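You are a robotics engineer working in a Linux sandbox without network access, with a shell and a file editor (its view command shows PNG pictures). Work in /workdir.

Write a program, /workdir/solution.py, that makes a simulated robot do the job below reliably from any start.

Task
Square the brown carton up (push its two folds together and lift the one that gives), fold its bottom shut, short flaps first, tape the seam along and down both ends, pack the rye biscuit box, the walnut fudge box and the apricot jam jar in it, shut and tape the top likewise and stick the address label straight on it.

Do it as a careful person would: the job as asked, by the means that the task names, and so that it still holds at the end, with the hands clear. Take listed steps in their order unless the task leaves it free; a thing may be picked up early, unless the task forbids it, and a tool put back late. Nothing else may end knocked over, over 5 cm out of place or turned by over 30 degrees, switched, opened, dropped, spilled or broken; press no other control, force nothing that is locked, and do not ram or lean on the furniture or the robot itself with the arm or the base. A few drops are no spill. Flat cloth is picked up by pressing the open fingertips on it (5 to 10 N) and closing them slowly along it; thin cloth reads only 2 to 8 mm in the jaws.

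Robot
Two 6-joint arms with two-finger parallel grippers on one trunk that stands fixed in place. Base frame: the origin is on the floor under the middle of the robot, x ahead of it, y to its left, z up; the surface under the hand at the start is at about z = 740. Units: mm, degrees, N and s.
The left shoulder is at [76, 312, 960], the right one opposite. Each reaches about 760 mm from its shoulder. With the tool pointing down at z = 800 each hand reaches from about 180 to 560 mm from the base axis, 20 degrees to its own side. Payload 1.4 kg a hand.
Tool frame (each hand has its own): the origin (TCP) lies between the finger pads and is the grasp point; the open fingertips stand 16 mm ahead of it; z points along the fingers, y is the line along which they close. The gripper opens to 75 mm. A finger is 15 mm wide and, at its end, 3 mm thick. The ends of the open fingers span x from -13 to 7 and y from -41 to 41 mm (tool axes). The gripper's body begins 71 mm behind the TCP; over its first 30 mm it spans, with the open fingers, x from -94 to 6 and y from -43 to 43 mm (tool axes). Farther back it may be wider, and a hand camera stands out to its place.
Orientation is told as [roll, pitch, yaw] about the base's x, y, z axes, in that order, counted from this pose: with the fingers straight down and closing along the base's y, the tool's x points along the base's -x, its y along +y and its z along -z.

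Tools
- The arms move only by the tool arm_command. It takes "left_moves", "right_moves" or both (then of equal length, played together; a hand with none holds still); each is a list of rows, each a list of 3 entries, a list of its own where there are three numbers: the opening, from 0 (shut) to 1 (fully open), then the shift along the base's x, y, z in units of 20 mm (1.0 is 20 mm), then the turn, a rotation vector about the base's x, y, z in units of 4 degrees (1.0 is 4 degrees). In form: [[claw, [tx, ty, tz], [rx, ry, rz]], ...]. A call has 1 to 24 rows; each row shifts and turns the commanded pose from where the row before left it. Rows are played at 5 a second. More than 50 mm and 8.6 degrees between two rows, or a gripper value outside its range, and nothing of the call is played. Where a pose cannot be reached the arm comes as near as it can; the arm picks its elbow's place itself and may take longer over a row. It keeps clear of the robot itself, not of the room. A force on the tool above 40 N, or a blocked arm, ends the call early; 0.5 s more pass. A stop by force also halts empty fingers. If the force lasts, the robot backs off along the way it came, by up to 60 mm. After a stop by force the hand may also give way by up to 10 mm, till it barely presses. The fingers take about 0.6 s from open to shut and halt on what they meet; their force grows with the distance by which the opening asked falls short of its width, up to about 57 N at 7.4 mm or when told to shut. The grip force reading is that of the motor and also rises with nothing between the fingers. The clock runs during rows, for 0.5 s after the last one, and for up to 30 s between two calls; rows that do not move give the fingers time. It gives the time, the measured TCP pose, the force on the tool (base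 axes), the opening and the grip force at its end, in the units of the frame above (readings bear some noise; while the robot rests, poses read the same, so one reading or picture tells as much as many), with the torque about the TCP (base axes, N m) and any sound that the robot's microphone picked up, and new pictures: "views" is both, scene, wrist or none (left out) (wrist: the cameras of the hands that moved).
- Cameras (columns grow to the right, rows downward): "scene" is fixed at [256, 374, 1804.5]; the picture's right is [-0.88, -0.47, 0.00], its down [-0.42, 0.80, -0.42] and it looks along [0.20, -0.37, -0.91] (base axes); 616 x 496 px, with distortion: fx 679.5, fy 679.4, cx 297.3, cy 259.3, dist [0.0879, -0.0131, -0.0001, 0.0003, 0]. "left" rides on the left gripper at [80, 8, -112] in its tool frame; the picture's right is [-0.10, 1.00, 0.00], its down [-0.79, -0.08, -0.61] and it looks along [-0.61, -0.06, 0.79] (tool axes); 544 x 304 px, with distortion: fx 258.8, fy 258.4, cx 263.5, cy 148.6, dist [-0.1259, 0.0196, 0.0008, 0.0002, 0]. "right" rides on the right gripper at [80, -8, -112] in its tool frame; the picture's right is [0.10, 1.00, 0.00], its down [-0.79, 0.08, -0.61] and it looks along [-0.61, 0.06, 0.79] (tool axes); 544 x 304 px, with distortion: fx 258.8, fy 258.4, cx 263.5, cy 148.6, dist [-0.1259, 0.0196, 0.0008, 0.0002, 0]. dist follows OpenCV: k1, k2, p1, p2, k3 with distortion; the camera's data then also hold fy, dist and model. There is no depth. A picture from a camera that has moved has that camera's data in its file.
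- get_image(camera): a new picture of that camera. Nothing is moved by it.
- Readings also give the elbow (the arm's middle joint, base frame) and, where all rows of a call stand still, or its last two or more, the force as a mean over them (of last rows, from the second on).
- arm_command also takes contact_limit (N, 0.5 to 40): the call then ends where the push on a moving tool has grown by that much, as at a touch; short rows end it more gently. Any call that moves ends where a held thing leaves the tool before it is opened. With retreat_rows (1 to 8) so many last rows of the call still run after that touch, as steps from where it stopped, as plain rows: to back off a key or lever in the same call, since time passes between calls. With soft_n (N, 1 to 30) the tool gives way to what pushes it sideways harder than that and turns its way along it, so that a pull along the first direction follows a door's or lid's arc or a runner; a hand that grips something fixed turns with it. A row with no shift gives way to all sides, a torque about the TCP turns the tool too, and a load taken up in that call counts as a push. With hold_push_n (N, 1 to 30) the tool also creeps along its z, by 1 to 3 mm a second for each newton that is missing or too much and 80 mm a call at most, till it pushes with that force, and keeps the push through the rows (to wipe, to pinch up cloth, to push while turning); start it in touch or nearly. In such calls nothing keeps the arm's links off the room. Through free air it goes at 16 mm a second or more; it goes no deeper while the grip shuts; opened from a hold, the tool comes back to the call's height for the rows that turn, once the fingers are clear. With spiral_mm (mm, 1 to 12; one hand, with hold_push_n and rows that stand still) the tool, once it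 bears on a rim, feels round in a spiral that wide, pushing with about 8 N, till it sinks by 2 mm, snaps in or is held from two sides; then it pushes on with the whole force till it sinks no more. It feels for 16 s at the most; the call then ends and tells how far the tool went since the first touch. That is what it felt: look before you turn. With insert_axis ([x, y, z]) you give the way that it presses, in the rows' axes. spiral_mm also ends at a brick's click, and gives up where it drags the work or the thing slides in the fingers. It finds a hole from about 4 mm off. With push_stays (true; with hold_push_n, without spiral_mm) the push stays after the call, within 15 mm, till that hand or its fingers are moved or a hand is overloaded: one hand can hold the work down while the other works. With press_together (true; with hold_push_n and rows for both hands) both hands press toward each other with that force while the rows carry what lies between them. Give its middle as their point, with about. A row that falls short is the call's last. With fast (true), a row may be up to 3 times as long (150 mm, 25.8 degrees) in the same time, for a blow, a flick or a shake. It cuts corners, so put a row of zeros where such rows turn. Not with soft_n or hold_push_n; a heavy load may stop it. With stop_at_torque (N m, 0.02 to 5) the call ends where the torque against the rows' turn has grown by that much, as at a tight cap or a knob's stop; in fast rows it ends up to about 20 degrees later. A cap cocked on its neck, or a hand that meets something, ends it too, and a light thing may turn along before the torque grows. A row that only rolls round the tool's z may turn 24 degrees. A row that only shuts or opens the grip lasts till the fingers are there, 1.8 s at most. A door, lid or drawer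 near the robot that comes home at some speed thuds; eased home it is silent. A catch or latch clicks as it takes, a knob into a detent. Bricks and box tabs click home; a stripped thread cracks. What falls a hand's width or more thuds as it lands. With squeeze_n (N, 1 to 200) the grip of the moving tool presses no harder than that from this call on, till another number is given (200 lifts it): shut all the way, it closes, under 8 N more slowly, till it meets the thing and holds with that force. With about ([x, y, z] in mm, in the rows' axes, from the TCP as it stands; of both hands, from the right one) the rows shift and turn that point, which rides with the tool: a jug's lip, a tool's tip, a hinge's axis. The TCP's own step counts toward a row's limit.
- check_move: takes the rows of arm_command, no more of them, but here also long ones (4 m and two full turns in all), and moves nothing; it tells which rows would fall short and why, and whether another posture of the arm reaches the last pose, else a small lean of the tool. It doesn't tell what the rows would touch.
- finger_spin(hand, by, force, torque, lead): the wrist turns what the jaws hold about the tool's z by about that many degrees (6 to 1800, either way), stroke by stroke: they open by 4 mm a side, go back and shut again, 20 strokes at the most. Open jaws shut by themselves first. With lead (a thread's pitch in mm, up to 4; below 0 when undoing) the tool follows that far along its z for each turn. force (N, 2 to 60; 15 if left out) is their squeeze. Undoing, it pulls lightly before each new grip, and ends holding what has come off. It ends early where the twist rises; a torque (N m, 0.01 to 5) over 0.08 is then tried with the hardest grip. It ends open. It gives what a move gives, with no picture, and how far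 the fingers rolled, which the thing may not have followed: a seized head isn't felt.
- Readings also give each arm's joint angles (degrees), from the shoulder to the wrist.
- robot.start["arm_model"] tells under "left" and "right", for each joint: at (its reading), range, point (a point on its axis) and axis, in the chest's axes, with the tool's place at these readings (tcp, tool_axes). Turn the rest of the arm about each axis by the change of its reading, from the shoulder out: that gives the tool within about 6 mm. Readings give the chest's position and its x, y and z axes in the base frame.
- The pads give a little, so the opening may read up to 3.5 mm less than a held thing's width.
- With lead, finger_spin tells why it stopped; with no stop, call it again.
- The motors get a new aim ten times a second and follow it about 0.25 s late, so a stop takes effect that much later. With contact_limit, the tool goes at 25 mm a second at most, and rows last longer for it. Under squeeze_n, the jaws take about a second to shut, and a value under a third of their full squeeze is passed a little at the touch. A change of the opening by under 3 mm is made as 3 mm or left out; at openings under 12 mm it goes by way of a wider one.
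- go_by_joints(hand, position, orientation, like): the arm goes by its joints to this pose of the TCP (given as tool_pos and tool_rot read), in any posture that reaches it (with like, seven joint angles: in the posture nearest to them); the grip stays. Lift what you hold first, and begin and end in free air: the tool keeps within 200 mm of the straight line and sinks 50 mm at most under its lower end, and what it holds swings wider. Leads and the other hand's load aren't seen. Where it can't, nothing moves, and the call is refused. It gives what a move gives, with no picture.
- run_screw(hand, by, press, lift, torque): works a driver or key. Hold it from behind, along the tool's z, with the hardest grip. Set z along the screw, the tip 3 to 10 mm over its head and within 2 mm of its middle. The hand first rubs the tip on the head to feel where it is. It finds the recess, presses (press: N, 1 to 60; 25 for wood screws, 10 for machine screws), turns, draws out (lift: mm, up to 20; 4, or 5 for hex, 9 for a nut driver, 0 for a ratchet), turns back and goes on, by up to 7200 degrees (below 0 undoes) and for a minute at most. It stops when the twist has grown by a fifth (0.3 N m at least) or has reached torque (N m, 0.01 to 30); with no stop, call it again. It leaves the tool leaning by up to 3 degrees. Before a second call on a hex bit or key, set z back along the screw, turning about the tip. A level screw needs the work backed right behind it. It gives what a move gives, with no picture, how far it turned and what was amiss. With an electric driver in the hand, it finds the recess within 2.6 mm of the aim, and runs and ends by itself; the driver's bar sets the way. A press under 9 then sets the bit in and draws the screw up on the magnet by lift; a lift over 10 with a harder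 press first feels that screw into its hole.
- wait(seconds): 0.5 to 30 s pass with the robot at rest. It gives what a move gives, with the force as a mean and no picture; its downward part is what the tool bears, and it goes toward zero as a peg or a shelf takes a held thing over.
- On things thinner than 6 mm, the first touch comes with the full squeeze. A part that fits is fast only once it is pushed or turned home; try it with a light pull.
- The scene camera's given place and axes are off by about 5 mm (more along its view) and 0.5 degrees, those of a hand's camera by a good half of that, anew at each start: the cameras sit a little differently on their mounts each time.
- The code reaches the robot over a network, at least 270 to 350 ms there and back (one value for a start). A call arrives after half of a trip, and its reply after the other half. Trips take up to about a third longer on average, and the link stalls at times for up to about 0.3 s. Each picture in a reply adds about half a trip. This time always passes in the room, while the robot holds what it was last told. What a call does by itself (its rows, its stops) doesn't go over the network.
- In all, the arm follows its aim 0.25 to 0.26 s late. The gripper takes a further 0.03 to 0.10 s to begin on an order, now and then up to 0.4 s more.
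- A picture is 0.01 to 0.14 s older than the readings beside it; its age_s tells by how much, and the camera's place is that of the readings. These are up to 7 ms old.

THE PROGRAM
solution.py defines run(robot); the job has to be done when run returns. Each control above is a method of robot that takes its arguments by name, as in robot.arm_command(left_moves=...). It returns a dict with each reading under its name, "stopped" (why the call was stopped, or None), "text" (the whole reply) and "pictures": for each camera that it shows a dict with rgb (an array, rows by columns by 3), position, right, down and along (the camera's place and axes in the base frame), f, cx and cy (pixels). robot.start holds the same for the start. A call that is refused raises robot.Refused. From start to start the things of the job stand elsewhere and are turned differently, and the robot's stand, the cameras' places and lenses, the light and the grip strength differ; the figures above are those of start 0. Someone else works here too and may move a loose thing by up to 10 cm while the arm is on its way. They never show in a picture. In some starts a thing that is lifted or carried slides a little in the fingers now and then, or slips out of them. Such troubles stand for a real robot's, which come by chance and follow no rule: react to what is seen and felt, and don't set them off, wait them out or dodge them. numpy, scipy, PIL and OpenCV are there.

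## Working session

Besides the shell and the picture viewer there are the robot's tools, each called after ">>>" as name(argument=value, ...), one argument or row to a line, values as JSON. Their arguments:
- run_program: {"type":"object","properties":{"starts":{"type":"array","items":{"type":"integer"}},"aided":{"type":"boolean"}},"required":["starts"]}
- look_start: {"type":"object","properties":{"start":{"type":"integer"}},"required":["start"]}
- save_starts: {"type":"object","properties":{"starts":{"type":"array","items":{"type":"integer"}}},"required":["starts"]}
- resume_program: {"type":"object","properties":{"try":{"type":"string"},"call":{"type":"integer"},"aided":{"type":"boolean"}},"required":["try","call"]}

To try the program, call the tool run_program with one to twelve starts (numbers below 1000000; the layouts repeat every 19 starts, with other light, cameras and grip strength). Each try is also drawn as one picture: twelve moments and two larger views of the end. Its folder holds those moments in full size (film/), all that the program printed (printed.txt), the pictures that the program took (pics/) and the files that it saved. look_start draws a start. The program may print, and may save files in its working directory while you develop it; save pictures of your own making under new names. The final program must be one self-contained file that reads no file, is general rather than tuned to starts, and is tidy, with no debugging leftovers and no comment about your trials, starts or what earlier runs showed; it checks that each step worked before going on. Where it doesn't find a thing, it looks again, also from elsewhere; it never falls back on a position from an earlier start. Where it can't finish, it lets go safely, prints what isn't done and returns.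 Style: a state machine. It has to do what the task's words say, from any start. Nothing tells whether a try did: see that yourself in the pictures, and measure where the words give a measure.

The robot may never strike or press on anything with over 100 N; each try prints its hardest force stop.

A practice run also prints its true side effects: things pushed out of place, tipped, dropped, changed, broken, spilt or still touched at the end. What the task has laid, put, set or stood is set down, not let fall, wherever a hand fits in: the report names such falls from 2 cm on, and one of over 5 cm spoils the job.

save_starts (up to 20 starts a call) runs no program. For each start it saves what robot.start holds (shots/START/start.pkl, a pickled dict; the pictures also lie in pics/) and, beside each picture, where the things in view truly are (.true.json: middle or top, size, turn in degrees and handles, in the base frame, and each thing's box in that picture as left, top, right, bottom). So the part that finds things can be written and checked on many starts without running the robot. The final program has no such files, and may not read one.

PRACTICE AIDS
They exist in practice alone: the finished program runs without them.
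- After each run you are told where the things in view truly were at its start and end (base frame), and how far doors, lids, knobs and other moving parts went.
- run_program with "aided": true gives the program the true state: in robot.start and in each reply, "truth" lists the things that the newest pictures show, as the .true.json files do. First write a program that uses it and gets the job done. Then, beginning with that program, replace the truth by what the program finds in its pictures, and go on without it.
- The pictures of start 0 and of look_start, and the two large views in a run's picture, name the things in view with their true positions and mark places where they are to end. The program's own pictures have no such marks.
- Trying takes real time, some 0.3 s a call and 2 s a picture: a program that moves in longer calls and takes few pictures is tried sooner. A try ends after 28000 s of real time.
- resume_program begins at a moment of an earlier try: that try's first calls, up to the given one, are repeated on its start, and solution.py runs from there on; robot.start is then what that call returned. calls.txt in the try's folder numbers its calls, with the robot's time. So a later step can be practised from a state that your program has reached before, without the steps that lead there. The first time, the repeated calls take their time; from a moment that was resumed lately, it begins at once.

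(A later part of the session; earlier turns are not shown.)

>>> run_program(
  starts=[76,77,78,79,80,81,82,83,84,85],
  aided=true,
)

```text
start 76: the program ran to its end; ended at 1136 s after 509 calls; force stops 0; side effects: none; picture: runs/132_start76/film.png
truly, at the start (base frame, mm): brown carton middle [464.0, -26.0, 742.0], turned -94.0 degrees; rye biscuit box middle [474.0, 175.0, 760.0], turned -97.0 degrees; brown carton inside top [417.0, -23.0, 818.0], turned -94.0 degrees; walnut fudge box middle [352.0, 171.0, 758.0], turned -72.0 degrees; apricot jam jar middle [603.0, 167.0, 765.0], turned -63.0 degrees; address label middle [590.0, -358.0, 815.0], turned -83.0 degrees; brown carton back bottom flap middle [364.0, -169.0, 751.0], turned to 0.0 degrees (shut 90.0, open 0.0); brown carton front bottom flap middle [373.0, -20.0, 742.0], turned to 0.0 degrees (shut 90.0, open 0.0); brown carton left bottom flap middle [379.0, 5.0, 748.0], turned to 0.0 degrees (shut 90.0, open 0.0); brown carton back wall middle [455.0, -175.0, 751.0], turned to 178.0 degrees (shut 90.0, open 0.0); brown carton left wall middle [466.0, 0.0, 748.0], turned to 2.0 degrees (shut 90.0, open 0.0); brown carton back top flap middle [546.0, -181.0, 751.0], turned to 0.0 degrees (shut 90.0, open 0.0); brown carton front top flap middle [555.0, -31.0, 742.0], turned to 0.0 degrees (shut 90.0, open 0.0); brown carton left top flap middle [553.0, -6.0, 748.0], turned to 0.0 degrees (shut 90.0, open 0.0); label feeder middle [621.0, -355.0, 777.0], turned -83.0 degrees
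truly, at the end (base frame, mm): brown carton middle [420.0, -32.0, 795.0], turned 150.0 degrees; rye biscuit box middle [448.0, 84.0, 767.0], turned 152.0 degrees; walnut fudge box middle [421.0, 15.0, 765.0], turned 152.0 degrees; apricot jam jar middle [507.0, 9.0, 772.0], turned -75.0 degrees; address label middle [590.0, -358.0, 815.0], turned -83.0 degrees; brown carton front top flap middle [435.0, -6.0, 872.0], turned to 50.7 degrees (shut 90.0, open 0.0); brown carton back top flap middle [490.0, 98.0, 886.0], turned to 10.6 degrees (shut 90.0, open 0.0); brown carton right top flap middle [403.0, 69.0, 847.0], turned to 85.4 degrees (shut 90.0, open 0.0); brown carton left top flap middle [511.0, 3.0, 845.0], turned to 88.6 degrees (shut 90.0, open 0.0); brown carton right wall middle [369.0, 88.0, 795.0], turned to 87.9 degrees (shut 90.0, open 0.0); brown carton back wall middle [494.0, 104.0, 795.0], turned to 92.1 degrees (shut 90.0, open 0.0); brown carton left wall middle [545.0, -15.0, 795.0], turned to 87.9 degrees (shut 90.0, open 0.0); brown carton front bottom flap middle [440.0, 1.0, 742.0], turned to 90.0 degrees (shut 90.0, open 0.0); brown carton back bottom flap middle [474.0, 71.0, 742.0], turned to 90.0 degrees (shut 90.0, open 0.0); brown carton left bottom flap middle [511.0, 3.0, 745.0], turned to 89.7 degrees (shut 90.0, open 0.0); label feeder middle [621.0, -355.0, 777.0], turned -83.0 degrees
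truly, parts that move: brown carton back bottom flap turns from 90 (shut) to 0 (open) degrees: 0 at the start, -31.5 to 90.7 on the way, 90 at the end; brown carton front bottom flap turns from 90 (shut) to 0 (open) degrees: 0 at the start, -10 to 90.4 on the way, 90 at the end; brown carton left bottom flap turns from 90 (shut) to 0 (open) degrees: 0 at the start, 0 to 123.5 on the way, 89.7 at the end; brown carton back wall turns from 90 (shut) to 0 (open) degrees: 178 at the start, 45 to 178 on the way, 92.1 at the end; brown carton left wall turns from 90 (shut) to 0 (open) degrees: 2 at the start, 2 to 135 on the way, 87.9 at the end; brown carton back top flap turns from 90 (shut) to 0 (open) degrees: 0 at the start, -10 to 90.7 on the way, 10.6 at the end; brown carton front top flap turns from 90 (shut) to 0 (open) degrees: 0 at the start, -12.4 to 90.4 on the way, 50.7 at the end; brown carton left top flap turns from 90 (shut) to 0 (open) degrees: 0 at the start, -8.2 to 106.4 on the way, 88.6 at the end
 survey fl(12,4) fe(14,4) gu(14,3) ry(10,3) wa(11,1) ap(9,4)
38 make_room; 51 square;  [78] look flat ca NO true(467,-26,-94) err(9,4,1) s47/217 l2/105 r14/136 l11/105 r11/132 s26/220
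78 overbend; 90 stand_up; 102 place_carton; 107 turn_gun; 121 spread; 129 fold_short; 156 fold_long; 181 fetch_gun; 193 tape;   taped True
235 put_gun_down; 243 check_seam; 248 turn_over; 266 place_carton; 281 place_carton; 286 spread; 294 pack; 313 pack; 329 pack; 347 pack; 365 pack; 365 fold_short; 392 fold_long; 417 fetch_gun; 429 tape; tape: the right hand did not get to its place
  TROUBLE 432  ## box(7,-9,0,2,90,90,90,90) roller(-136,-12,36) off(9,-9,18) ax(1,0)
  taped False
433 recover; 439 put_gun_down; 447 check_seam; check_seam: the flaps sprang open again
  TROUBLE 453  ## box(8,-10,0,2,89,89,53,53)
454 recover; 460 place_carton;    [472] ['left hand out of reach, approached as far as the arm can: row 1 (row 1: the arm would meet']
476 place_carton; 481 spread; spread: the right arm finds no free way
  TROUBLE 482  ## box(9,-10,0,2,85,89,11,51)
483 recover; 489 place_carton; 494 spread; spread: the right arm finds no free way
  TROUBLE 495  ## box(8,-10,0,2,85,89,11,51)
496 recover; 502 place_carton; 507 spread; spread: the right arm finds no free way
  TROUBLE 508  ## box(8,-10,0,2,85,89,11,51)
todo ['fold and tape the top', 'put the tape gun back', 'stick the label on'] 723s cpu 56

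start 77: the program ran to its end; ended at 1401 s after 615 calls; force stops 3, the hardest at 50 N; side effects: parcel gun is still touched; picture: runs/132_start77/film.png
truly, at the start (base frame, mm): brown carton middle [340.0, 103.0, 742.0], turned -119.0 degrees; rye biscuit box middle [361.0, 370.0, 760.0], turned 61.0 degrees; brown carton inside top [299.0, 126.0, 818.0], turned -119.0 degrees; walnut fudge box middle [221.0, 379.0, 758.0], turned -113.0 degrees; apricot jam jar middle [464.0, 309.0, 765.0], turned -80.0 degrees; address label middle [389.0, -215.0, 815.0], turned -92.0 degrees; brown carton back wall middle [267.0, -28.0, 751.0], turned to 178.0 degrees (shut 90.0, open 0.0); brown carton back bottom flap middle [188.0, 16.0, 751.0], turned to 0.0 degrees (shut 90.0, open 0.0); brown carton left wall middle [353.0, 125.0, 748.0], turned to 2.0 degrees (shut 90.0, open 0.0); brown carton back top flap middle [347.0, -72.0, 751.0], turned to 0.0 degrees (shut 90.0, open 0.0); brown carton front bottom flap middle [261.0, 147.0, 742.0], turned to 0.0 degrees (shut 90.0, open 0.0); brown carton left bottom flap middle [276.0, 167.0, 748.0], turned to 0.0 degrees (shut 90.0, open 0.0); brown carton front top flap middle [420.0, 59.0, 742.0], turned to 0.0 degrees (shut 90.0, open 0.0); brown carton left top flap middle [429.0, 82.0, 748.0], turned to 0.0 degrees (shut 90.0, open 0.0); label feeder middle [419.0, -216.0, 777.0], turned -92.0 degrees; parcel leaflet middle [653.0, 90.0, 873.0], turned -90.0 degrees
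truly, at the end (base frame, mm): brown carton middle [368.0, -48.0, 795.0], turned 142.0 degrees; address label middle [389.0, -215.0, 815.0], turned -92.0 degrees; red tape gun middle [311.0, -394.0, 769.0], turned 38.0 degrees; label feeder middle [419.0, -216.0, 777.0], turned -92.0 degrees; brown carton front top flap middle [391.0, -18.0, 848.0], turned to 90.3 degrees (shut 90.0, open 0.0); brown carton left wall middle [493.0, -49.0, 795.0], turned to 87.4 degrees (shut 90.0, open 0.0); brown carton left top flap middle [462.0, -27.0, 844.0], turned to 90.0 degrees (shut 90.0, open 0.0)
truly, parts that move: brown carton back wall turns from 90 (shut) to 0 (open) degrees: 178 at the start, 45 to 178 on the way, 92.6 at the end; brown carton back bottom flap turns from 90 (shut) to 0 (open) degrees: 0 at the start, -41.2 to 90.5 on the way, 90 at the end; brown carton left wall turns from 90 (shut) to 0 (open) degrees: 2 at the start, 2 to 135 on the way, 87.4 at the end; brown carton back top flap turns from 90 (shut) to 0 (open) degrees: 0 at the start, -11.6 to 90.6 on the way, 90.2 at the end; brown carton front bottom flap turns from 90 (shut) to 0 (open) degrees: 0 at the start, -9.4 to 90.4 on the way, 90 at the end; brown carton left bottom flap turns from 90 (shut) to 0 (open) degrees: 0 at the start, 0 to 122.8 on the way, 89.7 at the end; brown carton front top flap turns from 90 (shut) to 0 (open) degrees: 0 at the start, -9.7 to 90.4 on the way, 90.3 at the end; brown carton left top flap turns from 90 (shut) to 0 (open) degrees: 0 at the start, -7.8 to 98.6 on the way, 90 at the end
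 survey fl(6,0) fe(5,0) ry(5,0) ap(4,-1) wa(6,0) gu(3,2)
40 make_room; 78 make_room; 78 square; 104 make_room; 129 make_room; 129 square;  [150] look flat ca NO true(340,206,-98) err(16,-1,-1) s53/195 l0/134 r0/93 l34/133 r0/94 s59/201
150 overbend; 162 stand_up;    [170] ['stopped in row 6 (right hand): the held thing left the tool; the commanded pose is now the']
175 place_carton; 180 turn_gun; 194 spread; 202 fold_short; 229 fold_long; 254 fetch_gun; 265 tape;   taped True
307 put_gun_down; 315 check_seam; 321 turn_over; 339 place_carton; 354 place_carton; 359 spread; 367 pack;    [378] ['stopped in row 6 (left hand): the held thing left the tool; the commanded pose is now the ']
pack: stopped in row 6 (left hand): the held thing left the tool; the commanded pose is now the measured one
  TROUBLE 378  ## box(0,-3,0,-,-,-,-12,-)
379 recover; 382 pack; 401 pack; 417 pack; 435 pack; 453 pack; 453 fold_short; 480 fold_long; 505 fetch_gun; 516 tape;   taped False
558 put_gun_down; 566 check_seam; 574 fetch_gun; 585 tape; tape: the right hand did not get to its place
  TROUBLE 588  ## box(3,-3,0,3,90,90,90,90) roller(-136,26,46) off(0,-6,-27) ax(0,0)
  taped False
589 recover; 595 put_gun_down;    [600] ['stopped in row 5 (right hand): the force on the tool passed its limit at 50 N (the reading']
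put_gun_down: stopped in row 5 (right hand): the force on the tool passed its limit at 50 N (the readings are from after the stop); the commanded pose is now the measured one
  TROUBLE 600  ## box(-2,-7,1,3,-,90,-,90) roller(-243,-258,-80) off(0,5,-25) ax(-1,57)
601 recover; 604 put_gun_down;    [607] ['stopped in row 7 (right hand): the force on the tool passed its limit at 47 N (the reading']
put_gun_down: stopped in row 7 (right hand): the force on the tool passed its limit at 47 N (the readings are from after the stop); the commanded pose is now the measured one
  TROUBLE 607  ## box(-2,-7,1,3,-,90,-,90) roller(-258,-248,-77) off(3,6,-50) ax(2,57)
608 recover; 611 put_gun_down;    [614] ['stopped in row 6 (right hand): the force on the tool passed its limit at 46 N (the reading']
put_gun_down: stopped in row 6 (right hand): the force on the tool passed its limit at 46 N (the readings are from after the stop); the commanded pose is now the measured one
  TROUBLE 614  ## box(-2,-7,1,3,-,90,-,90) roller(-254,-258,-77) off(2,7,-45) ax(2,57)
todo ['fold and tape the top', 'put the tape gun back', 'stick the label on'] 930s cpu 77

start 78: the program ran to its end; ended at 1604 s after 695 calls; force stops 0; side effects: none; picture: runs/132_start78/film.png
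truly, at the start (base frame, mm): brown carton middle [382.0, 147.0, 742.0], turned -86.0 degrees; rye biscuit box middle [450.0, 390.0, 760.0], turned -90.0 degrees; brown carton inside top [335.0, 144.0, 818.0], turned -86.0 degrees; walnut fudge box middle [356.0, 426.0, 758.0], turned 100.0 degrees; apricot jam jar middle [545.0, 380.0, 765.0], turned -90.0 degrees; address label middle [535.0, -170.0, 815.0], turned -90.0 degrees; brown carton back bottom flap middle [301.0, -8.0, 751.0], turned to 0.0 degrees (shut 90.0, open 0.0); brown carton back wall middle [392.0, -2.0, 751.0], turned to 178.0 degrees (shut 90.0, open 0.0); brown carton front bottom flap middle [291.0, 141.0, 742.0], turned to 0.0 degrees (shut 90.0, open 0.0); brown carton left bottom flap middle [293.0, 167.0, 748.0], turned to 0.0 degrees (shut 90.0, open 0.0); brown carton left wall middle [380.0, 172.0, 748.0], turned to 2.0 degrees (shut 90.0, open 0.0); brown carton back top flap middle [483.0, 4.0, 751.0], turned to 0.0 degrees (shut 90.0, open 0.0); brown carton front top flap middle [473.0, 153.0, 742.0], turned to 0.0 degrees (shut 90.0, open 0.0); brown carton left top flap middle [468.0, 178.0, 748.0], turned to 0.0 degrees (shut 90.0, open 0.0); label feeder middle [565.0, -170.0, 777.0], turned -90.0 degrees; red tape gun middle [436.0, -305.0, 769.0], turned 0.0 degrees
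truly, at the end (base frame, mm): brown carton middle [419.0, -28.0, 795.0], turned 146.0 degrees; address label middle [441.0, 3.0, 850.0], turned -124.0 degrees; red tape gun middle [434.0, -306.0, 769.0], turned 0.0 degrees
truly, parts that move: brown carton back bottom flap turns from 90 (shut) to 0 (open) degrees: 0 at the start, -35.9 to 90.9 on the way, 90 at the end; brown carton back wall turns from 90 (shut) to 0 (open) degrees: 178 at the start, 45 to 178 on the way, 91.3 at the end; brown carton front bottom flap turns from 90 (shut) to 0 (open) degrees: 0 at the start, -8.9 to 90.4 on the way, 90 at the end; brown carton left bottom flap turns from 90 (shut) to 0 (open) degrees: 0 at the start, 0 to 109.5 on the way, 89.7 at the end; brown carton left wall turns from 90 (shut) to 0 (open) degrees: 2 at the start, 2 to 135 on the way, 88.7 at the end; brown carton back top flap turns from 90 (shut) to 0 (open) degrees: 0 at the start, -9.8 to 90.8 on the way, 89.9 at the end; brown carton front top flap turns from 90 (shut) to 0 (open) degrees: 0 at the start, -11.6 to 90.3 on the way, 90 at the end; brown carton left top flap turns from 90 (shut) to 0 (open) degrees: 0 at the start, -8.9 to 103.2 on the way, 89.7 at the end
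 survey fl(-6,4) fe(-6,4) gu(-8,4) wa(-6,2) ap(-10,3) ry(-7,3)
37 make_room; 37 square;  [66] look flat ca NO true(385,146,-86) err(-9,4,0) s80/203 l23/128 r14/139 l33/129 r17/142 s69/204
66 overbend; 78 stand_up;    [86] ['stopped in row 6 (right hand): the held thing left the tool; the commanded pose is now the']
91 place_carton; 96 turn_gun; 110 spread; 118 fold_short; 145 fold_long; 170 fetch_gun; 182 tape;   taped True
224 put_gun_down; 232 check_seam; 237 turn_over; 255 place_carton; 270 place_carton; 275 spread; 283 pack; 302 pack; 320 pack; 338 pack; 338 fold_short; 365 fold_long; 390 fetch_gun; 402 tape;    [441] ['the left forearm leant on something, up to 9 N']
   [443] ['the left forearm leant on something, up to 9 N']
  taped False
444 put_gun_down; 452 check_seam; 460 fetch_gun; 472 tape;    [511] ['the left forearm leant on something, up to 8 N']
   [513] ['the left forearm leant on something, up to 8 N']
  taped False
514 put_gun_down; 522 check_seam; 529 fetch_gun; 541 tape;    [580] ['the left forearm leant on something, up to 8 N']
   [582] ['the left forearm leant on something, up to 7 N']
  taped False
583 put_gun_down; 591 check_seam; 597 return_gun; 611 return_gun; 614 take_label; 624 lay_label; 642 press_label;    [653] ['right hand out of reach, approached as far as the arm can: row 11 (row 11: the arm would m']
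press_label: the right hand did not get to its place
  TROUBLE 653  ## box(-4,0,0,1,90,90,90,90)
654 recover;    [655] ['the right forearm leant on something, up to 8 N']
660 press_label;    [663] ['left hand out of reach, approached as far as the arm can: row 3 (row 3: the arm would meet']
   [665] ['left hand out of reach, approached as far as the arm can: row 20 (row 20: the arm would me']
   [666] ['left hand out of reach, approached as far as the arm can: row 3 (row 3: the arm would meet']
   [670] ['left hand out of reach, approached as far as the arm can: row 1 (row 1: the arm would meet']
   [671] ['right hand out of reach, approached as far as the arm can: row 1 (row 1: the arm would mee']
press_label: the right hand did not get to its place
  TROUBLE 671  ## box(-4,0,0,1,90,90,90,90)
672 recover; 678 press_label; 693 stop; 695 done; todo [] 1058s cpu 52

start 79: the program ran to its end; ended at 1081 s after 510 calls; force stops 0; side effects: none; picture: runs/132_start79/film.png
truly, at the start (base frame, mm): brown carton middle [370.0, 34.0, 742.0], turned -107.0 degrees; rye biscuit box middle [405.0, 309.0, 760.0], turned -98.0 degrees; brown carton inside top [325.0, 48.0, 818.0], turned -107.0 degrees; walnut fudge box middle [267.0, 320.0, 758.0], turned -115.0 degrees; apricot jam jar middle [531.0, 243.0, 765.0], turned -63.0 degrees; address label middle [465.0, -250.0, 815.0], turned -79.0 degrees; red tape gun middle [379.0, -414.0, 769.0], turned 8.0 degrees; brown carton left bottom flap middle [294.0, 84.0, 748.0], turned to 0.0 degrees (shut 90.0, open 0.0); brown carton left wall middle [378.0, 58.0, 748.0], turned to 2.0 degrees (shut 90.0, open 0.0); brown carton front bottom flap middle [283.0, 61.0, 742.0], turned to 0.0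 degrees (shut 90.0, open 0.0); brown carton left top flap middle [461.0, 31.0, 748.0], turned to 0.0 degrees (shut 90.0, open 0.0); label feeder middle [495.0, -244.0, 777.0], turned -79.0 degrees; brown carton front top flap middle [457.0, 6.0, 742.0], turned to 0.0 degrees (shut 90.0, open 0.0); brown carton right top flap middle [401.0, -160.0, 744.0], turned to -0.0 degrees (shut 90.0, open 0.0); brown carton right wall middle [317.0, -133.0, 744.0], turned to 2.0 degrees (shut 90.0, open 0.0); brown carton back top flap middle [412.0, -137.0, 751.0], turned to 0.0 degrees (shut 90.0, open 0.0)
truly, at the end (base frame, mm): brown carton middle [416.0, -33.0, 795.0], turned 143.0 degrees; rye biscuit box middle [468.0, 83.0, 767.0], turned -37.0 degrees; address label middle [465.0, -249.0, 815.0], turned -79.0 degrees; brown carton front top flap middle [433.0, -9.0, 872.0], turned to 50.7 degrees (shut 90.0, open 0.0); brown carton back top flap middle [492.0, 72.0, 877.0], turned to 39.7 degrees (shut 90.0, open 0.0); brown carton right top flap middle [410.0, 67.0, 847.0], turned to 86.6 degrees (shut 90.0, open 0.0); brown carton left top flap middle [512.0, -9.0, 846.0], turned to 87.4 degrees (shut 90.0, open 0.0); brown carton right wall middle [379.0, 90.0, 795.0], turned to 89.3 degrees (shut 90.0, open 0.0); brown carton back wall middle [506.0, 91.0, 795.0], turned to 90.7 degrees (shut 90.0, open 0.0); brown carton left wall middle [543.0, -32.0, 795.0], turned to 89.3 degrees (shut 90.0, open 0.0); label feeder middle [495.0, -244.0, 777.0], turned -79.0 degrees; parcel leaflet middle [723.0, -10.0, 873.0], turned -94.0 degrees; red tape gun middle [372.0, -432.0, 769.0], turned 46.0 degrees
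truly, parts that move: brown carton left bottom flap turns from 90 (shut) to 0 (open) degrees: 0 at the start, -2.4 to 114.4 on the way, 89.7 at the end; brown carton left wall turns from 90 (shut) to 0 (open) degrees: 2 at the start, 2 to 135 on the way, 89.3 at the end; brown carton front bottom flap turns from 90 (shut) to 0 (open) degrees: 0 at the start, -9.5 to 90.4 on the way, 90.1 at the end; brown carton left top flap turns from 90 (shut) to 0 (open) degrees: 0 at the start, -9.3 to 105.1 on the way, 87.4 at the end; brown carton front top flap turns from 90 (shut) to 0 (open) degrees: 0 at the start, -11.9 to 90.4 on the way, 50.7 at the end; brown carton right top flap turns from 90 (shut) to 0 (open) degrees: -0 at the start, -1.3 to 106.8 on the way, 86.6 at the end; brown carton right wall turns from 90 (shut) to 0 (open) degrees: 2 at the start, 2 to 135 on the way, 89.3 at the end; brown carton back top flap turns from 90 (shut) to 0 (open) degrees: 0 at the start, -9.6 to 91 on the way, 39.7 at the end
 survey fl(6,-7) fe(-1,-10) gu(-6,-6) ry(12,-9) wa(14,-5) ap(8,-11)
37 make_room; 37 square;  [65] look flat ca NO true(370,34,-108) err(6,-6,-1) s66/187 l0/131 r1/111 l25/120 r12/120 s58/192
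65 overbend; 77 stand_up;    [85] ['stopped in row 6 (right hand): the held thing left the tool; the commanded pose is now the']
   [86] ['stopped in row 5 (right hand): the held thing left the tool; the commanded pose is now the']
91 place_carton; 107 place_carton; 112 turn_gun; 126 spread; 134 fold_short; 161 fold_long; 186 fetch_gun; 197 tape;   taped True
239 put_gun_down; 247 check_seam; 252 turn_over; 270 place_carton; 275 spread; 282 pack; 301 pack;    [312] ['heard: thud', 'stopped in row 9 (left hand): the held thing left the tool; the commanded pose is now the ']
pack: stopped in row 9 (left hand): the held thing left the tool; the commanded pose is now the measured one
  TROUBLE 312  ## box(16,5,0,0,-1,-2,-10,-12)
313 recover; 316 pack; 334 pack; 352 pack; 352 fold_short; 379 fold_long; 404 fetch_gun; 415 tape; tape: the right hand did not get to its place
  TROUBLE 418  ## box(12,2,2,1,90,90,90,90) roller(-137,-3,37) off(7,-15,-6) ax(2,0)
  taped False
419 recover; 425 put_gun_down; 433 check_seam; check_seam: the flaps sprang open again
  TROUBLE 438  ## box(12,2,1,1,88,88,52,52)
439 recover; 445 place_carton;    [455] ['left hand out of reach, approached as far as the arm can: row 5 (row 5: the arm would meet']
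   [456] ['left hand out of reach, approached as far as the arm can: row 1 (row 1: the arm would meet']
460 place_carton; 475 place_carton; 490 place_carton; 495 spread; spread: the right arm finds no free way
  TROUBLE 496  ## box(9,1,1,1,87,87,40,51)
497 recover; 503 place_carton; 508 spread; spread: the right arm finds no free way
  TROUBLE 509  ## box(10,1,1,1,87,87,40,51)
todo ['fold and tape the top', 'put the tape gun back', 'stick the label on'] 701s cpu 54

start 80: the program ran to its end; ended at 679 s after 295 calls; force stops 1, the hardest at 52 N; side effects: none; picture: runs/132_start80/film.png
truly, at the start (base frame, mm): brown carton middle [410.0, 197.0, 742.0], turned -85.0 degrees; rye biscuit box middle [388.0, 397.0, 760.0], turned 87.0 degrees; brown carton inside top [363.0, 193.0, 818.0], turned -85.0 degrees; walnut fudge box middle [269.0, 373.0, 758.0], turned 120.0 degrees; apricot jam jar middle [472.0, 416.0, 765.0], turned -69.0 degrees; address label middle [440.0, -148.0, 815.0], turned -90.0 degrees; brown carton back bottom flap middle [332.0, 40.0, 751.0], turned to 0.0 degrees (shut 90.0, open 0.0); brown carton back wall middle [423.0, 48.0, 751.0], turned to 178.0 degrees (shut 90.0, open 0.0); brown carton front bottom flap middle [319.0, 189.0, 742.0], turned to 0.0 degrees (shut 90.0, open 0.0); brown carton left bottom flap middle [321.0, 215.0, 748.0], turned to 0.0 degrees (shut 90.0, open 0.0); brown carton left wall middle [408.0, 222.0, 748.0], turned to 2.0 degrees (shut 90.0, open 0.0); brown carton left top flap middle [495.0, 230.0, 748.0], turned to 0.0 degrees (shut 90.0, open 0.0); brown carton back top flap middle [514.0, 56.0, 751.0], turned to 0.0 degrees (shut 90.0, open 0.0); label feeder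 middle [471.0, -148.0, 777.0], turned -90.0 degrees; brown carton front top flap middle [501.0, 205.0, 742.0], turned to 0.0 degrees (shut 90.0, open 0.0); parcel leaflet middle [691.0, 33.0, 873.0], turned -95.0 degrees
truly, at the end (base frame, mm): brown carton middle [253.0, 27.0, 869.0], turned -24.0 degrees; rye biscuit box middle [356.0, 455.0, 760.0], turned 111.0 degrees; brown carton inside top [284.0, 97.0, 916.0], turned -24.0 degrees; walnut fudge box middle [268.0, 430.0, 758.0], turned 120.0 degrees; apricot jam jar middle [471.0, 476.0, 765.0], turned -69.0 degrees; address label middle [440.0, -148.0, 815.0], turned -90.0 degrees; brown carton back bottom flap middle [366.0, 156.0, 955.0], turned to -30.9 degrees (shut 90.0, open 0.0); brown carton right bottom flap middle [398.0, 41.0, 956.0], turned to 0.7 degrees (shut 90.0, open 0.0); brown carton back wall middle [358.0, 138.0, 869.0], turned to 110.0 degrees (shut 90.0, open 0.0); brown carton left bottom flap middle [213.0, 124.0, 956.0], turned to 0.3 degrees (shut 90.0, open 0.0); brown carton front bottom flap middle [251.0, 23.0, 960.0], turned to -6.4 degrees (shut 90.0, open 0.0); brown carton right wall middle [398.0, 40.0, 869.0], turned to 70.0 degrees (shut 90.0, open 0.0); brown carton left wall middle [213.0, 124.0, 869.0], turned to 70.0 degrees (shut 90.0, open 0.0); brown carton back top flap middle [359.0, 139.0, 778.0], turned to -1.7 degrees (shut 90.0, open 0.0); label feeder middle [471.0, -148.0, 777.0], turned -90.0 degrees; brown carton right top flap middle [398.0, 40.0, 782.0], turned to 0.0 degrees (shut 90.0, open 0.0)
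truly, parts that move: brown carton back bottom flap turns from 90 (shut) to 0 (open) degrees: 0 at the start, -58.3 to 29.9 on the way, -30.9 at the end; brown carton back wall turns from 90 (shut) to 0 (open) degrees: 178 at the start, 45 to 178 on the way, 110 at the end; brown carton front bottom flap turns from 90 (shut) to 0 (open) degrees: 0 at the start, -17.1 to 0.7 on the way, -6.4 at the end; brown carton left bottom flap turns from 90 (shut) to 0 (open) degrees: 0 at the start, -8.4 to 13.4 on the way, 0.3 at the end; brown carton left wall turns from 90 (shut) to 0 (open) degrees: 2 at the start, 2 to 135 on the way, 70 at the end; brown carton left top flap turns from 90 (shut) to 0 (open) degrees: 0 at the start, -1.5 to 6.5 on the way, 1 at the end; brown carton back top flap turns from 90 (shut) to 0 (open) degrees: 0 at the start, -5.9 to 1.5 on the way, -1.7 at the end; brown carton front top flap turns from 90 (shut) to 0 (open) degrees: 0 at the start, 0 to 14.8 on the way, 3.4 at the end
 survey fl(14,-3) fe(6,-5) ry(17,-4) wa(17,-2) ap(17,-6) gu(2,-1)
36 make_room; 87 make_room; 99 make_room; 99 square;    [123] ['stopped in row 9 (right hand): the force on the tool passed its limit at 52 N (the reading']
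square: stopped in row 9 (right hand): the force on the tool passed its limit at 52 N (the readings are from after the stop); the commanded pose is now the measured one
  TROUBLE 123 
124 recover;    [129] ['right hand out of reach, approached as far as the arm can: row 2 (row 2: the arm would mee']
   [130] ['right hand out of reach, approached as far as the arm can: row 1 (row 1: the arm would mee']
130 find_carton;  [139] look lying c NO true(388,197,-103,-,-) err(20,14,-3,-,-) s51/333 l0/42 r2/122 l21/92 r0/163 s7/226
139 make_room; 139 square;  [160] look flat ca NO true(389,196,-103) err(12,-3,-1) s81/283 l0/110 r0/86 l20/109 r0/92 s45/249
160 overbend; 172 stand_up;    [180] ['stopped in row 9 (right hand): the held thing left the tool; the commanded pose is now the']
   [181] ['stopped in row 8 (right hand): the held thing left the tool; the commanded pose is now the']
186 place_carton; 201 place_carton; 206 turn_gun; 220 spread; 228 fold_short; 255 fold_long;  [258] look bottom NO true(384,110,178,-30,-3,4,-46,-5) err(52,-73,-24,19,98,90,43,-4) s37/248 l0/162 l3/165 s35/222 s28/192 l0/160
fold_long: the carton is not to be seen
  TROUBLE 258  ## box(78,44,22,-30,-2,6,-47,-4)
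259 recover; 265 place_carton;  [270] look bottom NO true(306,82,156,-20,0,1,-31,-6) err(131,-44,-2,9,95,94,28,-3) s22/303 r2/138 l6/214 r8/139 l6/238 s7/328
place_carton: the carton is not to be seen
  TROUBLE 270  ## box(137,-18,2,-20,0,1,-31,-6)
271 recover; 277 place_carton;  [282] look bottom NO true(306,82,156,-20,0,1,-31,-6) err(131,-44,-2,9,95,94,28,-3) s27/328 r5/172 l8/270 r11/137 l8/239 s14/323
place_carton: the carton is not to be seen
  TROUBLE 282  ## box(137,-18,2,-20,0,1,-31,-6)
283 recover; 289 place_carton;  [294] look bottom NO true(306,82,156,-20,0,1,-31,-6) err(131,-44,-2,9,95,94,28,-3) s23/299 r4/136 l7/222 r10/141 l7/234 s15/337
place_carton: the carton is not to be seen
  TROUBLE 294  ## box(137,-18,2,-20,0,1,-31,-6)
todo ['fold and tape the bottom', 'pack the rye biscuit box', 'pack the walnut fudge box', 'pack the apricot jam jar', 'fold and tape the top', 'put the tape gun back', 'stick the label on'] 431s cpu 83

start 81: the program ran to its end; ended at 1708 s after 743 calls; force stops 0; side effects: none; picture: runs/132_start81/film.png
truly, at the start (base frame, mm): brown carton middle [350.0, 81.0, 742.0], turned -110.0 degrees; rye biscuit box middle [416.0, 293.0, 760.0], turned -73.0 degrees; brown carton inside top [306.0, 97.0, 818.0], turned -110.0 degrees; walnut fudge box middle [315.0, 315.0, 758.0], turned -76.0 degrees; apricot jam jar middle [513.0, 317.0, 765.0], turned -59.0 degrees; address label middle [439.0, -262.0, 815.0], turned -82.0 degrees; brown carton back bottom flap middle [212.0, -28.0, 751.0], turned to 0.0 degrees (shut 90.0, open 0.0); brown carton back wall middle [298.0, -60.0, 751.0], turned to 178.0 degrees (shut 90.0, open 0.0); brown carton right wall middle [289.0, -83.0, 744.0], turned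 to 2.0 degrees (shut 90.0, open 0.0); brown carton front bottom flap middle [265.0, 113.0, 742.0], turned to 0.0 degrees (shut 90.0, open 0.0); brown carton left bottom flap middle [277.0, 135.0, 748.0], turned to 0.0 degrees (shut 90.0, open 0.0); brown carton left wall middle [359.0, 105.0, 748.0], turned to 2.0 degrees (shut 90.0, open 0.0); brown carton back top flap middle [384.0, -91.0, 751.0], turned to 0.0 degrees (shut 90.0, open 0.0); brown carton right top flap middle [371.0, -113.0, 744.0], turned to -0.0 degrees (shut 90.0, open 0.0); brown carton front top flap middle [436.0, 49.0, 742.0], turned to 0.0 degrees (shut 90.0, open 0.0); brown carton left top flap middle [441.0, 74.0, 748.0], turned to 0.0 degrees (shut 90.0, open 0.0)
truly, at the end (base frame, mm): brown carton middle [395.0, -49.0, 795.0], turned 147.0 degrees; address label middle [416.0, -18.0, 850.0], turned -123.0 degrees
truly, parts that move: brown carton back bottom flap turns from 90 (shut) to 0 (open) degrees: 0 at the start, -41 to 90.9 on the way, 90 at the end; brown carton back wall turns from 90 (shut) to 0 (open) degrees: 178 at the start, 45 to 178 on the way, 91.2 at the end; brown carton right wall turns from 90 (shut) to 0 (open) degrees: 2 at the start, 2 to 135 on the way, 88.8 at the end; brown carton front bottom flap turns from 90 (shut) to 0 (open) degrees: 0 at the start, -8.6 to 90.4 on the way, 90 at the end; brown carton left bottom flap turns from 90 (shut) to 0 (open) degrees: 0 at the start, 0 to 121.8 on the way, 89.7 at the end; brown carton left wall turns from 90 (shut) to 0 (open) degrees: 2 at the start, 2 to 135 on the way, 88.8 at the end; brown carton back top flap turns from 90 (shut) to 0 (open) degrees: 0 at the start, -9.9 to 90.8 on the way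, 89.9 at the end; brown carton right top flap turns from 90 (shut) to 0 (open) degrees: -0 at the start, -6.3 to 124.5 on the way, 89.7 at the end
 survey fl(-5,11) fe(3,14) gu(2,12) wa(-6,-52) ap(-14,13) ry(-13,11)
46 make_room; 85 make_room; 85 square;  [112] look flat ca NO true(386,100,-104) err(-3,15,2) s30/169 l0/125 r0/72 l31/116 r0/75 s7/165
112 overbend; 124 stand_up;    [132] ['stopped in row 7 (right hand): the held thing left the tool; the commanded pose is now the']
   [133] ['stopped in row 10 (right hand): the held thing left the tool; the commanded pose is now th']
   [134] ['stopped in row 1 (right hand): the held thing left the tool; the commanded pose is now the']
139 place_carton; 144 turn_gun; 158 spread; 166 fold_short; 193 fold_long; 218 fetch_gun; 230 tape;   taped True
272 put_gun_down; 280 check_seam; 285 turn_over; 303 place_carton; 318 place_carton; 323 spread; 331 pack; 351 pack; 369 pack; 387 pack; 387 fold_short; 414 fold_long; 439 fetch_gun; 451 tape;   taped False
493 put_gun_down; 501 check_seam; 508 fetch_gun; 520 tape;   taped False
562 put_gun_down; 570 check_seam; 577 fetch_gun; 589 tape;   taped False
631 put_gun_down; 639 check_seam; 645 return_gun; 659 return_gun; 662 take_label; 672 lay_label; 690 press_label;    [701] ['right hand out of reach, approached as far as the arm can: row 11 (row 11: the arm would m']
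press_label: the right hand did not get to its place
  TROUBLE 701  ## box(-10,-7,-2,1,90,90,90,90)
702 recover;    [703] ['left hand out of reach, approached as far as the arm can: row 1 (row 1: the arm would meet']
708 press_label;    [719] ['right hand out of reach, approached as far as the arm can: row 4 (row 4: the arm would mee']
press_label: the right hand did not get to its place
  TROUBLE 719  ## box(-10,-7,-2,1,90,90,90,90)
720 recover; 726 press_label; 741 stop; 743 done; todo [] 1136s cpu 59

start 82: the program ran to its end; ended at 1524 s after 686 calls; force stops 0; side effects: none; picture: runs/132_start82/film.png
truly, at the start (base frame, mm): rye biscuit box middle [452.0, 360.0, 760.0], turned 74.0 degrees; brown carton inside top [352.0, 181.0, 818.0], turned -99.0 degrees; walnut fudge box middle [319.0, 391.0, 758.0], turned 123.0 degrees; apricot jam jar middle [542.0, 354.0, 765.0], turned -88.0 degrees; address label middle [516.0, -134.0, 815.0], turned -96.0 degrees; red tape gun middle [428.0, -324.0, 769.0], turned 13.0 degrees; brown carton left bottom flap middle [316.0, 212.0, 748.0], turned to 0.0 degrees (shut 90.0, open 0.0); brown carton front bottom flap middle [308.0, 188.0, 742.0], turned to 0.0 degrees (shut 90.0, open 0.0); brown carton left wall middle [402.0, 198.0, 748.0], turned to 2.0 degrees (shut 90.0, open 0.0); brown carton left top flap middle [489.0, 184.0, 748.0], turned to 0.0 degrees (shut 90.0, open 0.0); brown carton back bottom flap middle [284.0, 40.0, 751.0], turned to 0.0 degrees (shut 90.0, open 0.0); brown carton front top flap middle [488.0, 159.0, 742.0], turned to 0.0 degrees (shut 90.0, open 0.0); brown carton right bottom flap middle [284.0, 15.0, 744.0], turned to -0.0 degrees (shut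 90.0, open 0.0); brown carton back wall middle [374.0, 26.0, 751.0], turned to 178.0 degrees (shut 90.0, open 0.0); label feeder middle [547.0, -137.0, 777.0], turned -96.0 degrees; brown carton right wall middle [370.0, 1.0, 744.0], turned to 2.0 degrees (shut 90.0, open 0.0)
truly, at the end (base frame, mm): brown carton middle [398.0, -35.0, 795.0], turned 145.0 degrees; address label middle [424.0, -5.0, 850.0], turned -125.0 degrees; red tape gun middle [427.0, -326.0, 769.0], turned 15.0 degrees
truly, parts that move: brown carton left bottom flap turns from 90 (shut) to 0 (open) degrees: 0 at the start, 0 to 111.5 on the way, 89.7 at the end; brown carton front bottom flap turns from 90 (shut) to 0 (open) degrees: 0 at the start, -9.1 to 90.4 on the way, 90 at the end; brown carton left wall turns from 90 (shut) to 0 (open) degrees: 2 at the start, 2 to 135 on the way, 87.4 at the end; brown carton left top flap turns from 90 (shut) to 0 (open) degrees: 0 at the start, -8.5 to 104.5 on the way, 89.8 at the end; brown carton back bottom flap turns from 90 (shut) to 0 (open) degrees: 0 at the start, -35.9 to 90.6 on the way, 90 at the end; brown carton front top flap turns from 90 (shut) to 0 (open) degrees: 0 at the start, -11.3 to 90.4 on the way, 90.1 at the end; brown carton right bottom flap turns from 90 (shut) to 0 (open) degrees: -0 at the start, -0 to 110.3 on the way, 89.7 at the end; brown carton back wall turns from 90 (shut) to 0 (open) degrees: 178 at the start, 45 to 178 on the way, 92.6 at the end
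 survey fl(6,1) fe(6,2) gu(6,4) ry(5,1) wa(6,0) ap(3,1)
37 make_room; 63 square; 89 make_room; 89 square;  [109] look flat ca NO true(400,171,-100) err(5,5,1) s49/204 l15/105 r10/134 l20/111 r9/131 s19/206
109 overbend; 121 stand_up;    [129] ['stopped in row 6 (right hand): the held thing left the tool; the commanded pose is now the']
   [130] ['stopped in row 5 (right hand): the held thing left the tool; the commanded pose is now the']
   [131] ['stopped in row 7 (right hand): the held thing left the tool; the commanded pose is now the']
136 place_carton; 151 place_carton; 156 turn_gun; 170 spread; 177 fold_short; 204 fold_long; 229 fetch_gun; 241 tape;    [280] ['the left forearm leant on something, up to 10 N']
  taped True
283 put_gun_down; 291 check_seam; 296 turn_over; 314 place_carton; 329 place_carton; 334 spread; 342 pack; 362 pack; 380 pack; 399 pack; 399 fold_short; 426 fold_long; 451 fetch_gun; 463 tape; tape: the right hand did not get to its place
  TROUBLE 466  ## box(4,-5,0,3,90,90,90,90) roller(-139,13,30) off(16,-6,-12) ax(1,1)
  taped False
467 recover; 473 put_gun_down; 481 check_seam; 488 fetch_gun; 500 tape;    [539] ['the left forearm leant on something, up to 5 N']
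  taped False
542 put_gun_down; 550 check_seam; 557 fetch_gun; 569 tape;    [608] ['the left forearm leant on something, up to 6 N']
   [610] ['the left forearm leant on something, up to 5 N']
  taped False
611 put_gun_down; 619 check_seam; 624 return_gun; 638 return_gun; 641 take_label; 651 lay_label; 669 press_label;    [680] ['the right forearm leant on something, up to 6 N']
684 stop; 686 done; todo [] 1018s cpu 52

start 83: the program ran to its end; ended at 1450 s after 649 calls; force stops 0; side effects: none; picture: runs/132_start83/film.png
truly, at the start (base frame, mm): brown carton middle [359.0, 25.0, 742.0], turned -90.0 degrees; rye biscuit box middle [400.0, 240.0, 760.0], turned -90.0 degrees; brown carton inside top [312.0, 25.0, 818.0], turned -90.0 degrees; walnut fudge box middle [305.0, 212.0, 758.0], turned -80.0 degrees; apricot jam jar middle [495.0, 230.0, 765.0], turned -90.0 degrees; address label middle [485.0, -320.0, 815.0], turned -90.0 degrees; brown carton back bottom flap middle [268.0, -125.0, 751.0], turned to 0.0 degrees (shut 90.0, open 0.0); brown carton left bottom flap middle [272.0, 50.0, 748.0], turned to 0.0 degrees (shut 90.0, open 0.0); brown carton back wall middle [360.0, -125.0, 751.0], turned to 178.0 degrees (shut 90.0, open 0.0); brown carton front bottom flap middle [268.0, 25.0, 742.0], turned to 0.0 degrees (shut 90.0, open 0.0); brown carton left wall middle [359.0, 50.0, 748.0], turned to 2.0 degrees (shut 90.0, open 0.0); brown carton left top flap middle [447.0, 50.0, 748.0], turned to 0.0 degrees (shut 90.0, open 0.0); brown carton back top flap middle [451.0, -125.0, 751.0], turned to 0.0 degrees (shut 90.0, open 0.0); brown carton front top flap middle [451.0, 25.0, 742.0], turned to 0.0 degrees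 (shut 90.0, open 0.0); label feeder middle [515.0, -320.0, 777.0], turned -90.0 degrees
truly, at the end (base frame, mm): brown carton middle [425.0, -32.0, 795.0], turned 144.0 degrees; address label middle [444.0, -1.0, 850.0], turned -126.0 degrees; red tape gun middle [385.0, -454.0, 769.0], turned 1.0 degrees; label feeder middle [515.0, -320.0, 777.0], turned -90.0 degrees
truly, parts that move: brown carton back bottom flap turns from 90 (shut) to 0 (open) degrees: 0 at the start, -38.6 to 90.6 on the way, 90 at the end; brown carton left bottom flap turns from 90 (shut) to 0 (open) degrees: 0 at the start, -3 to 111.6 on the way, 89.7 at the end; brown carton back wall turns from 90 (shut) to 0 (open) degrees: 178 at the start, 45 to 178 on the way, 92.3 at the end; brown carton front bottom flap turns from 90 (shut) to 0 (open) degrees: 0 at the start, -8.2 to 90.4 on the way, 90 at the end; brown carton left wall turns from 90 (shut) to 0 (open) degrees: 2 at the start, 2 to 135 on the way, 87.7 at the end; brown carton left top flap turns from 90 (shut) to 0 (open) degrees: 0 at the start, -7.5 to 103.1 on the way, 89.7 at the end; brown carton back top flap turns from 90 (shut) to 0 (open) degrees: 0 at the start, -11.2 to 90.7 on the way, 89.9 at the end; brown carton front top flap turns from 90 (shut) to 0 (open) degrees: 0 at the start, -10.3 to 90.4 on the way, 90 at the end
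 survey fl(-7,4) fe(-3,6) gu(-3,5) ry(-10,4) wa(-9,2) ap(-10,8)
37 make_room; 63 square; 91 overbend; 103 stand_up;    [111] ['stopped in row 6 (right hand): the held thing left the tool; the commanded pose is now the']
116 place_carton; 132 place_carton; 137 turn_gun; 151 spread; 159 fold_short; 186 fold_long; 211 fetch_gun; 223 tape;   taped True
265 put_gun_down; 273 check_seam; 278 turn_over; 296 place_carton; 311 place_carton; 316 spread; 324 pack; 343 pack; 361 pack; 379 pack; 379 fold_short; 406 fold_long; 431 fetch_gun; 443 tape;    [482] ['the left forearm leant on something, up to 9 N']
   [484] ['the left forearm leant on something, up to 9 N']
  taped False
485 put_gun_down; 493 check_seam; 501 fetch_gun; 513 tape;    [550] ['heard: snap, rip, snap']
   [552] ['the left forearm leant on something, up to 11 N']
   [554] ['the left forearm leant on something, up to 10 N']
  taped True
555 put_gun_down; 563 check_seam; 569 return_gun; 583 return_gun; 586 take_label; 597 lay_label; 614 press_label;    [625] ['right hand out of reach, approached as far as the arm can: row 7 (row 7: the arm would mee']
press_label: the right hand did not get to its place
  TROUBLE 625  ## box(-7,0,-1,2,90,90,90,90)
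626 recover;    [627] ['left hand out of reach, approached as far as the arm can: row 1 (row 1: the arm would meet']
632 press_label; 647 stop; 649 done; todo [] 968s cpu 63

start 84: the program ran to its end; ended at 586 s after 246 calls; force stops 0; side effects: parcel back bottom is still touched; picture: runs/132_start84/film.png
truly, at the start (base frame, mm): brown carton middle [323.0, 127.0, 742.0], turned -85.0 degrees; rye biscuit box middle [366.0, 346.0, 760.0], turned 100.0 degrees; brown carton inside top [276.0, 123.0, 818.0], turned -85.0 degrees; walnut fudge box middle [228.0, 386.0, 758.0], turned -2.0 degrees; apricot jam jar middle [466.0, 367.0, 765.0], turned -105.0 degrees; address label middle [429.0, -219.0, 815.0], turned -90.0 degrees; brown carton back bottom flap middle [244.0, -30.0, 751.0], turned to 0.0 degrees (shut 90.0, open 0.0); brown carton back wall middle [335.0, -23.0, 751.0], turned to 178.0 degrees (shut 90.0, open 0.0); brown carton front bottom flap middle [232.0, 119.0, 742.0], turned to 0.0 degrees (shut 90.0, open 0.0); brown carton left bottom flap middle [234.0, 145.0, 748.0], turned to 0.0 degrees (shut 90.0, open 0.0); brown carton left wall middle [321.0, 152.0, 748.0], turned to 2.0 degrees (shut 90.0, open 0.0); brown carton back top flap middle [426.0, -15.0, 751.0], turned to 0.0 degrees (shut 90.0, open 0.0); brown carton front top flap middle [414.0, 134.0, 742.0], turned to 0.0 degrees (shut 90.0, open 0.0); brown carton left top flap middle [408.0, 159.0, 748.0], turned to 0.0 degrees (shut 90.0, open 0.0); label feeder middle [459.0, -219.0, 777.0], turned -90.0 degrees; parcel leaflet middle [639.0, 38.0, 873.0], turned -90.0 degrees
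truly, at the end (base frame, mm): brown carton middle [300.0, 3.0, 868.0], turned -5.0 degrees; rye biscuit box middle [363.0, 494.0, 760.0], turned 100.0 degrees; brown carton inside top [306.0, 80.0, 916.0], turned -5.0 degrees; walnut fudge box middle [228.0, 386.0, 758.0], turned -2.0 degrees; apricot jam jar middle [466.0, 367.0, 765.0], turned -105.0 degrees; address label middle [429.0, -219.0, 815.0], turned -90.0 degrees; brown carton back bottom flap middle [366.0, 163.0, 954.0], turned to -33.2 degrees (shut 90.0, open 0.0); brown carton back wall middle [365.0, 142.0, 869.0], turned to 110.8 degrees (shut 90.0, open 0.0); brown carton front bottom flap middle [299.0, -3.0, 959.0], turned to -9.3 degrees (shut 90.0, open 0.0); brown carton right bottom flap middle [433.0, 64.0, 956.0], turned to 1.3 degrees (shut 90.0, open 0.0); brown carton left bottom flap middle [236.0, 79.0, 956.0], turned to 8.4 degrees (shut 90.0, open 0.0); brown carton right wall middle [434.0, 64.0, 869.0], turned to 69.2 degrees (shut 90.0, open 0.0); brown carton left wall middle [231.0, 82.0, 869.0], turned to 69.2 degrees (shut 90.0, open 0.0); brown carton back top flap middle [365.0, 142.0, 778.0], turned to 1.1 degrees (shut 90.0, open 0.0); brown carton right top flap middle [434.0, 64.0, 781.0], turned to -1.2 degrees (shut 90.0, open 0.0); brown carton left top flap middle [230.0, 83.0, 781.0], turned to -1.1 degrees (shut 90.0, open 0.0)
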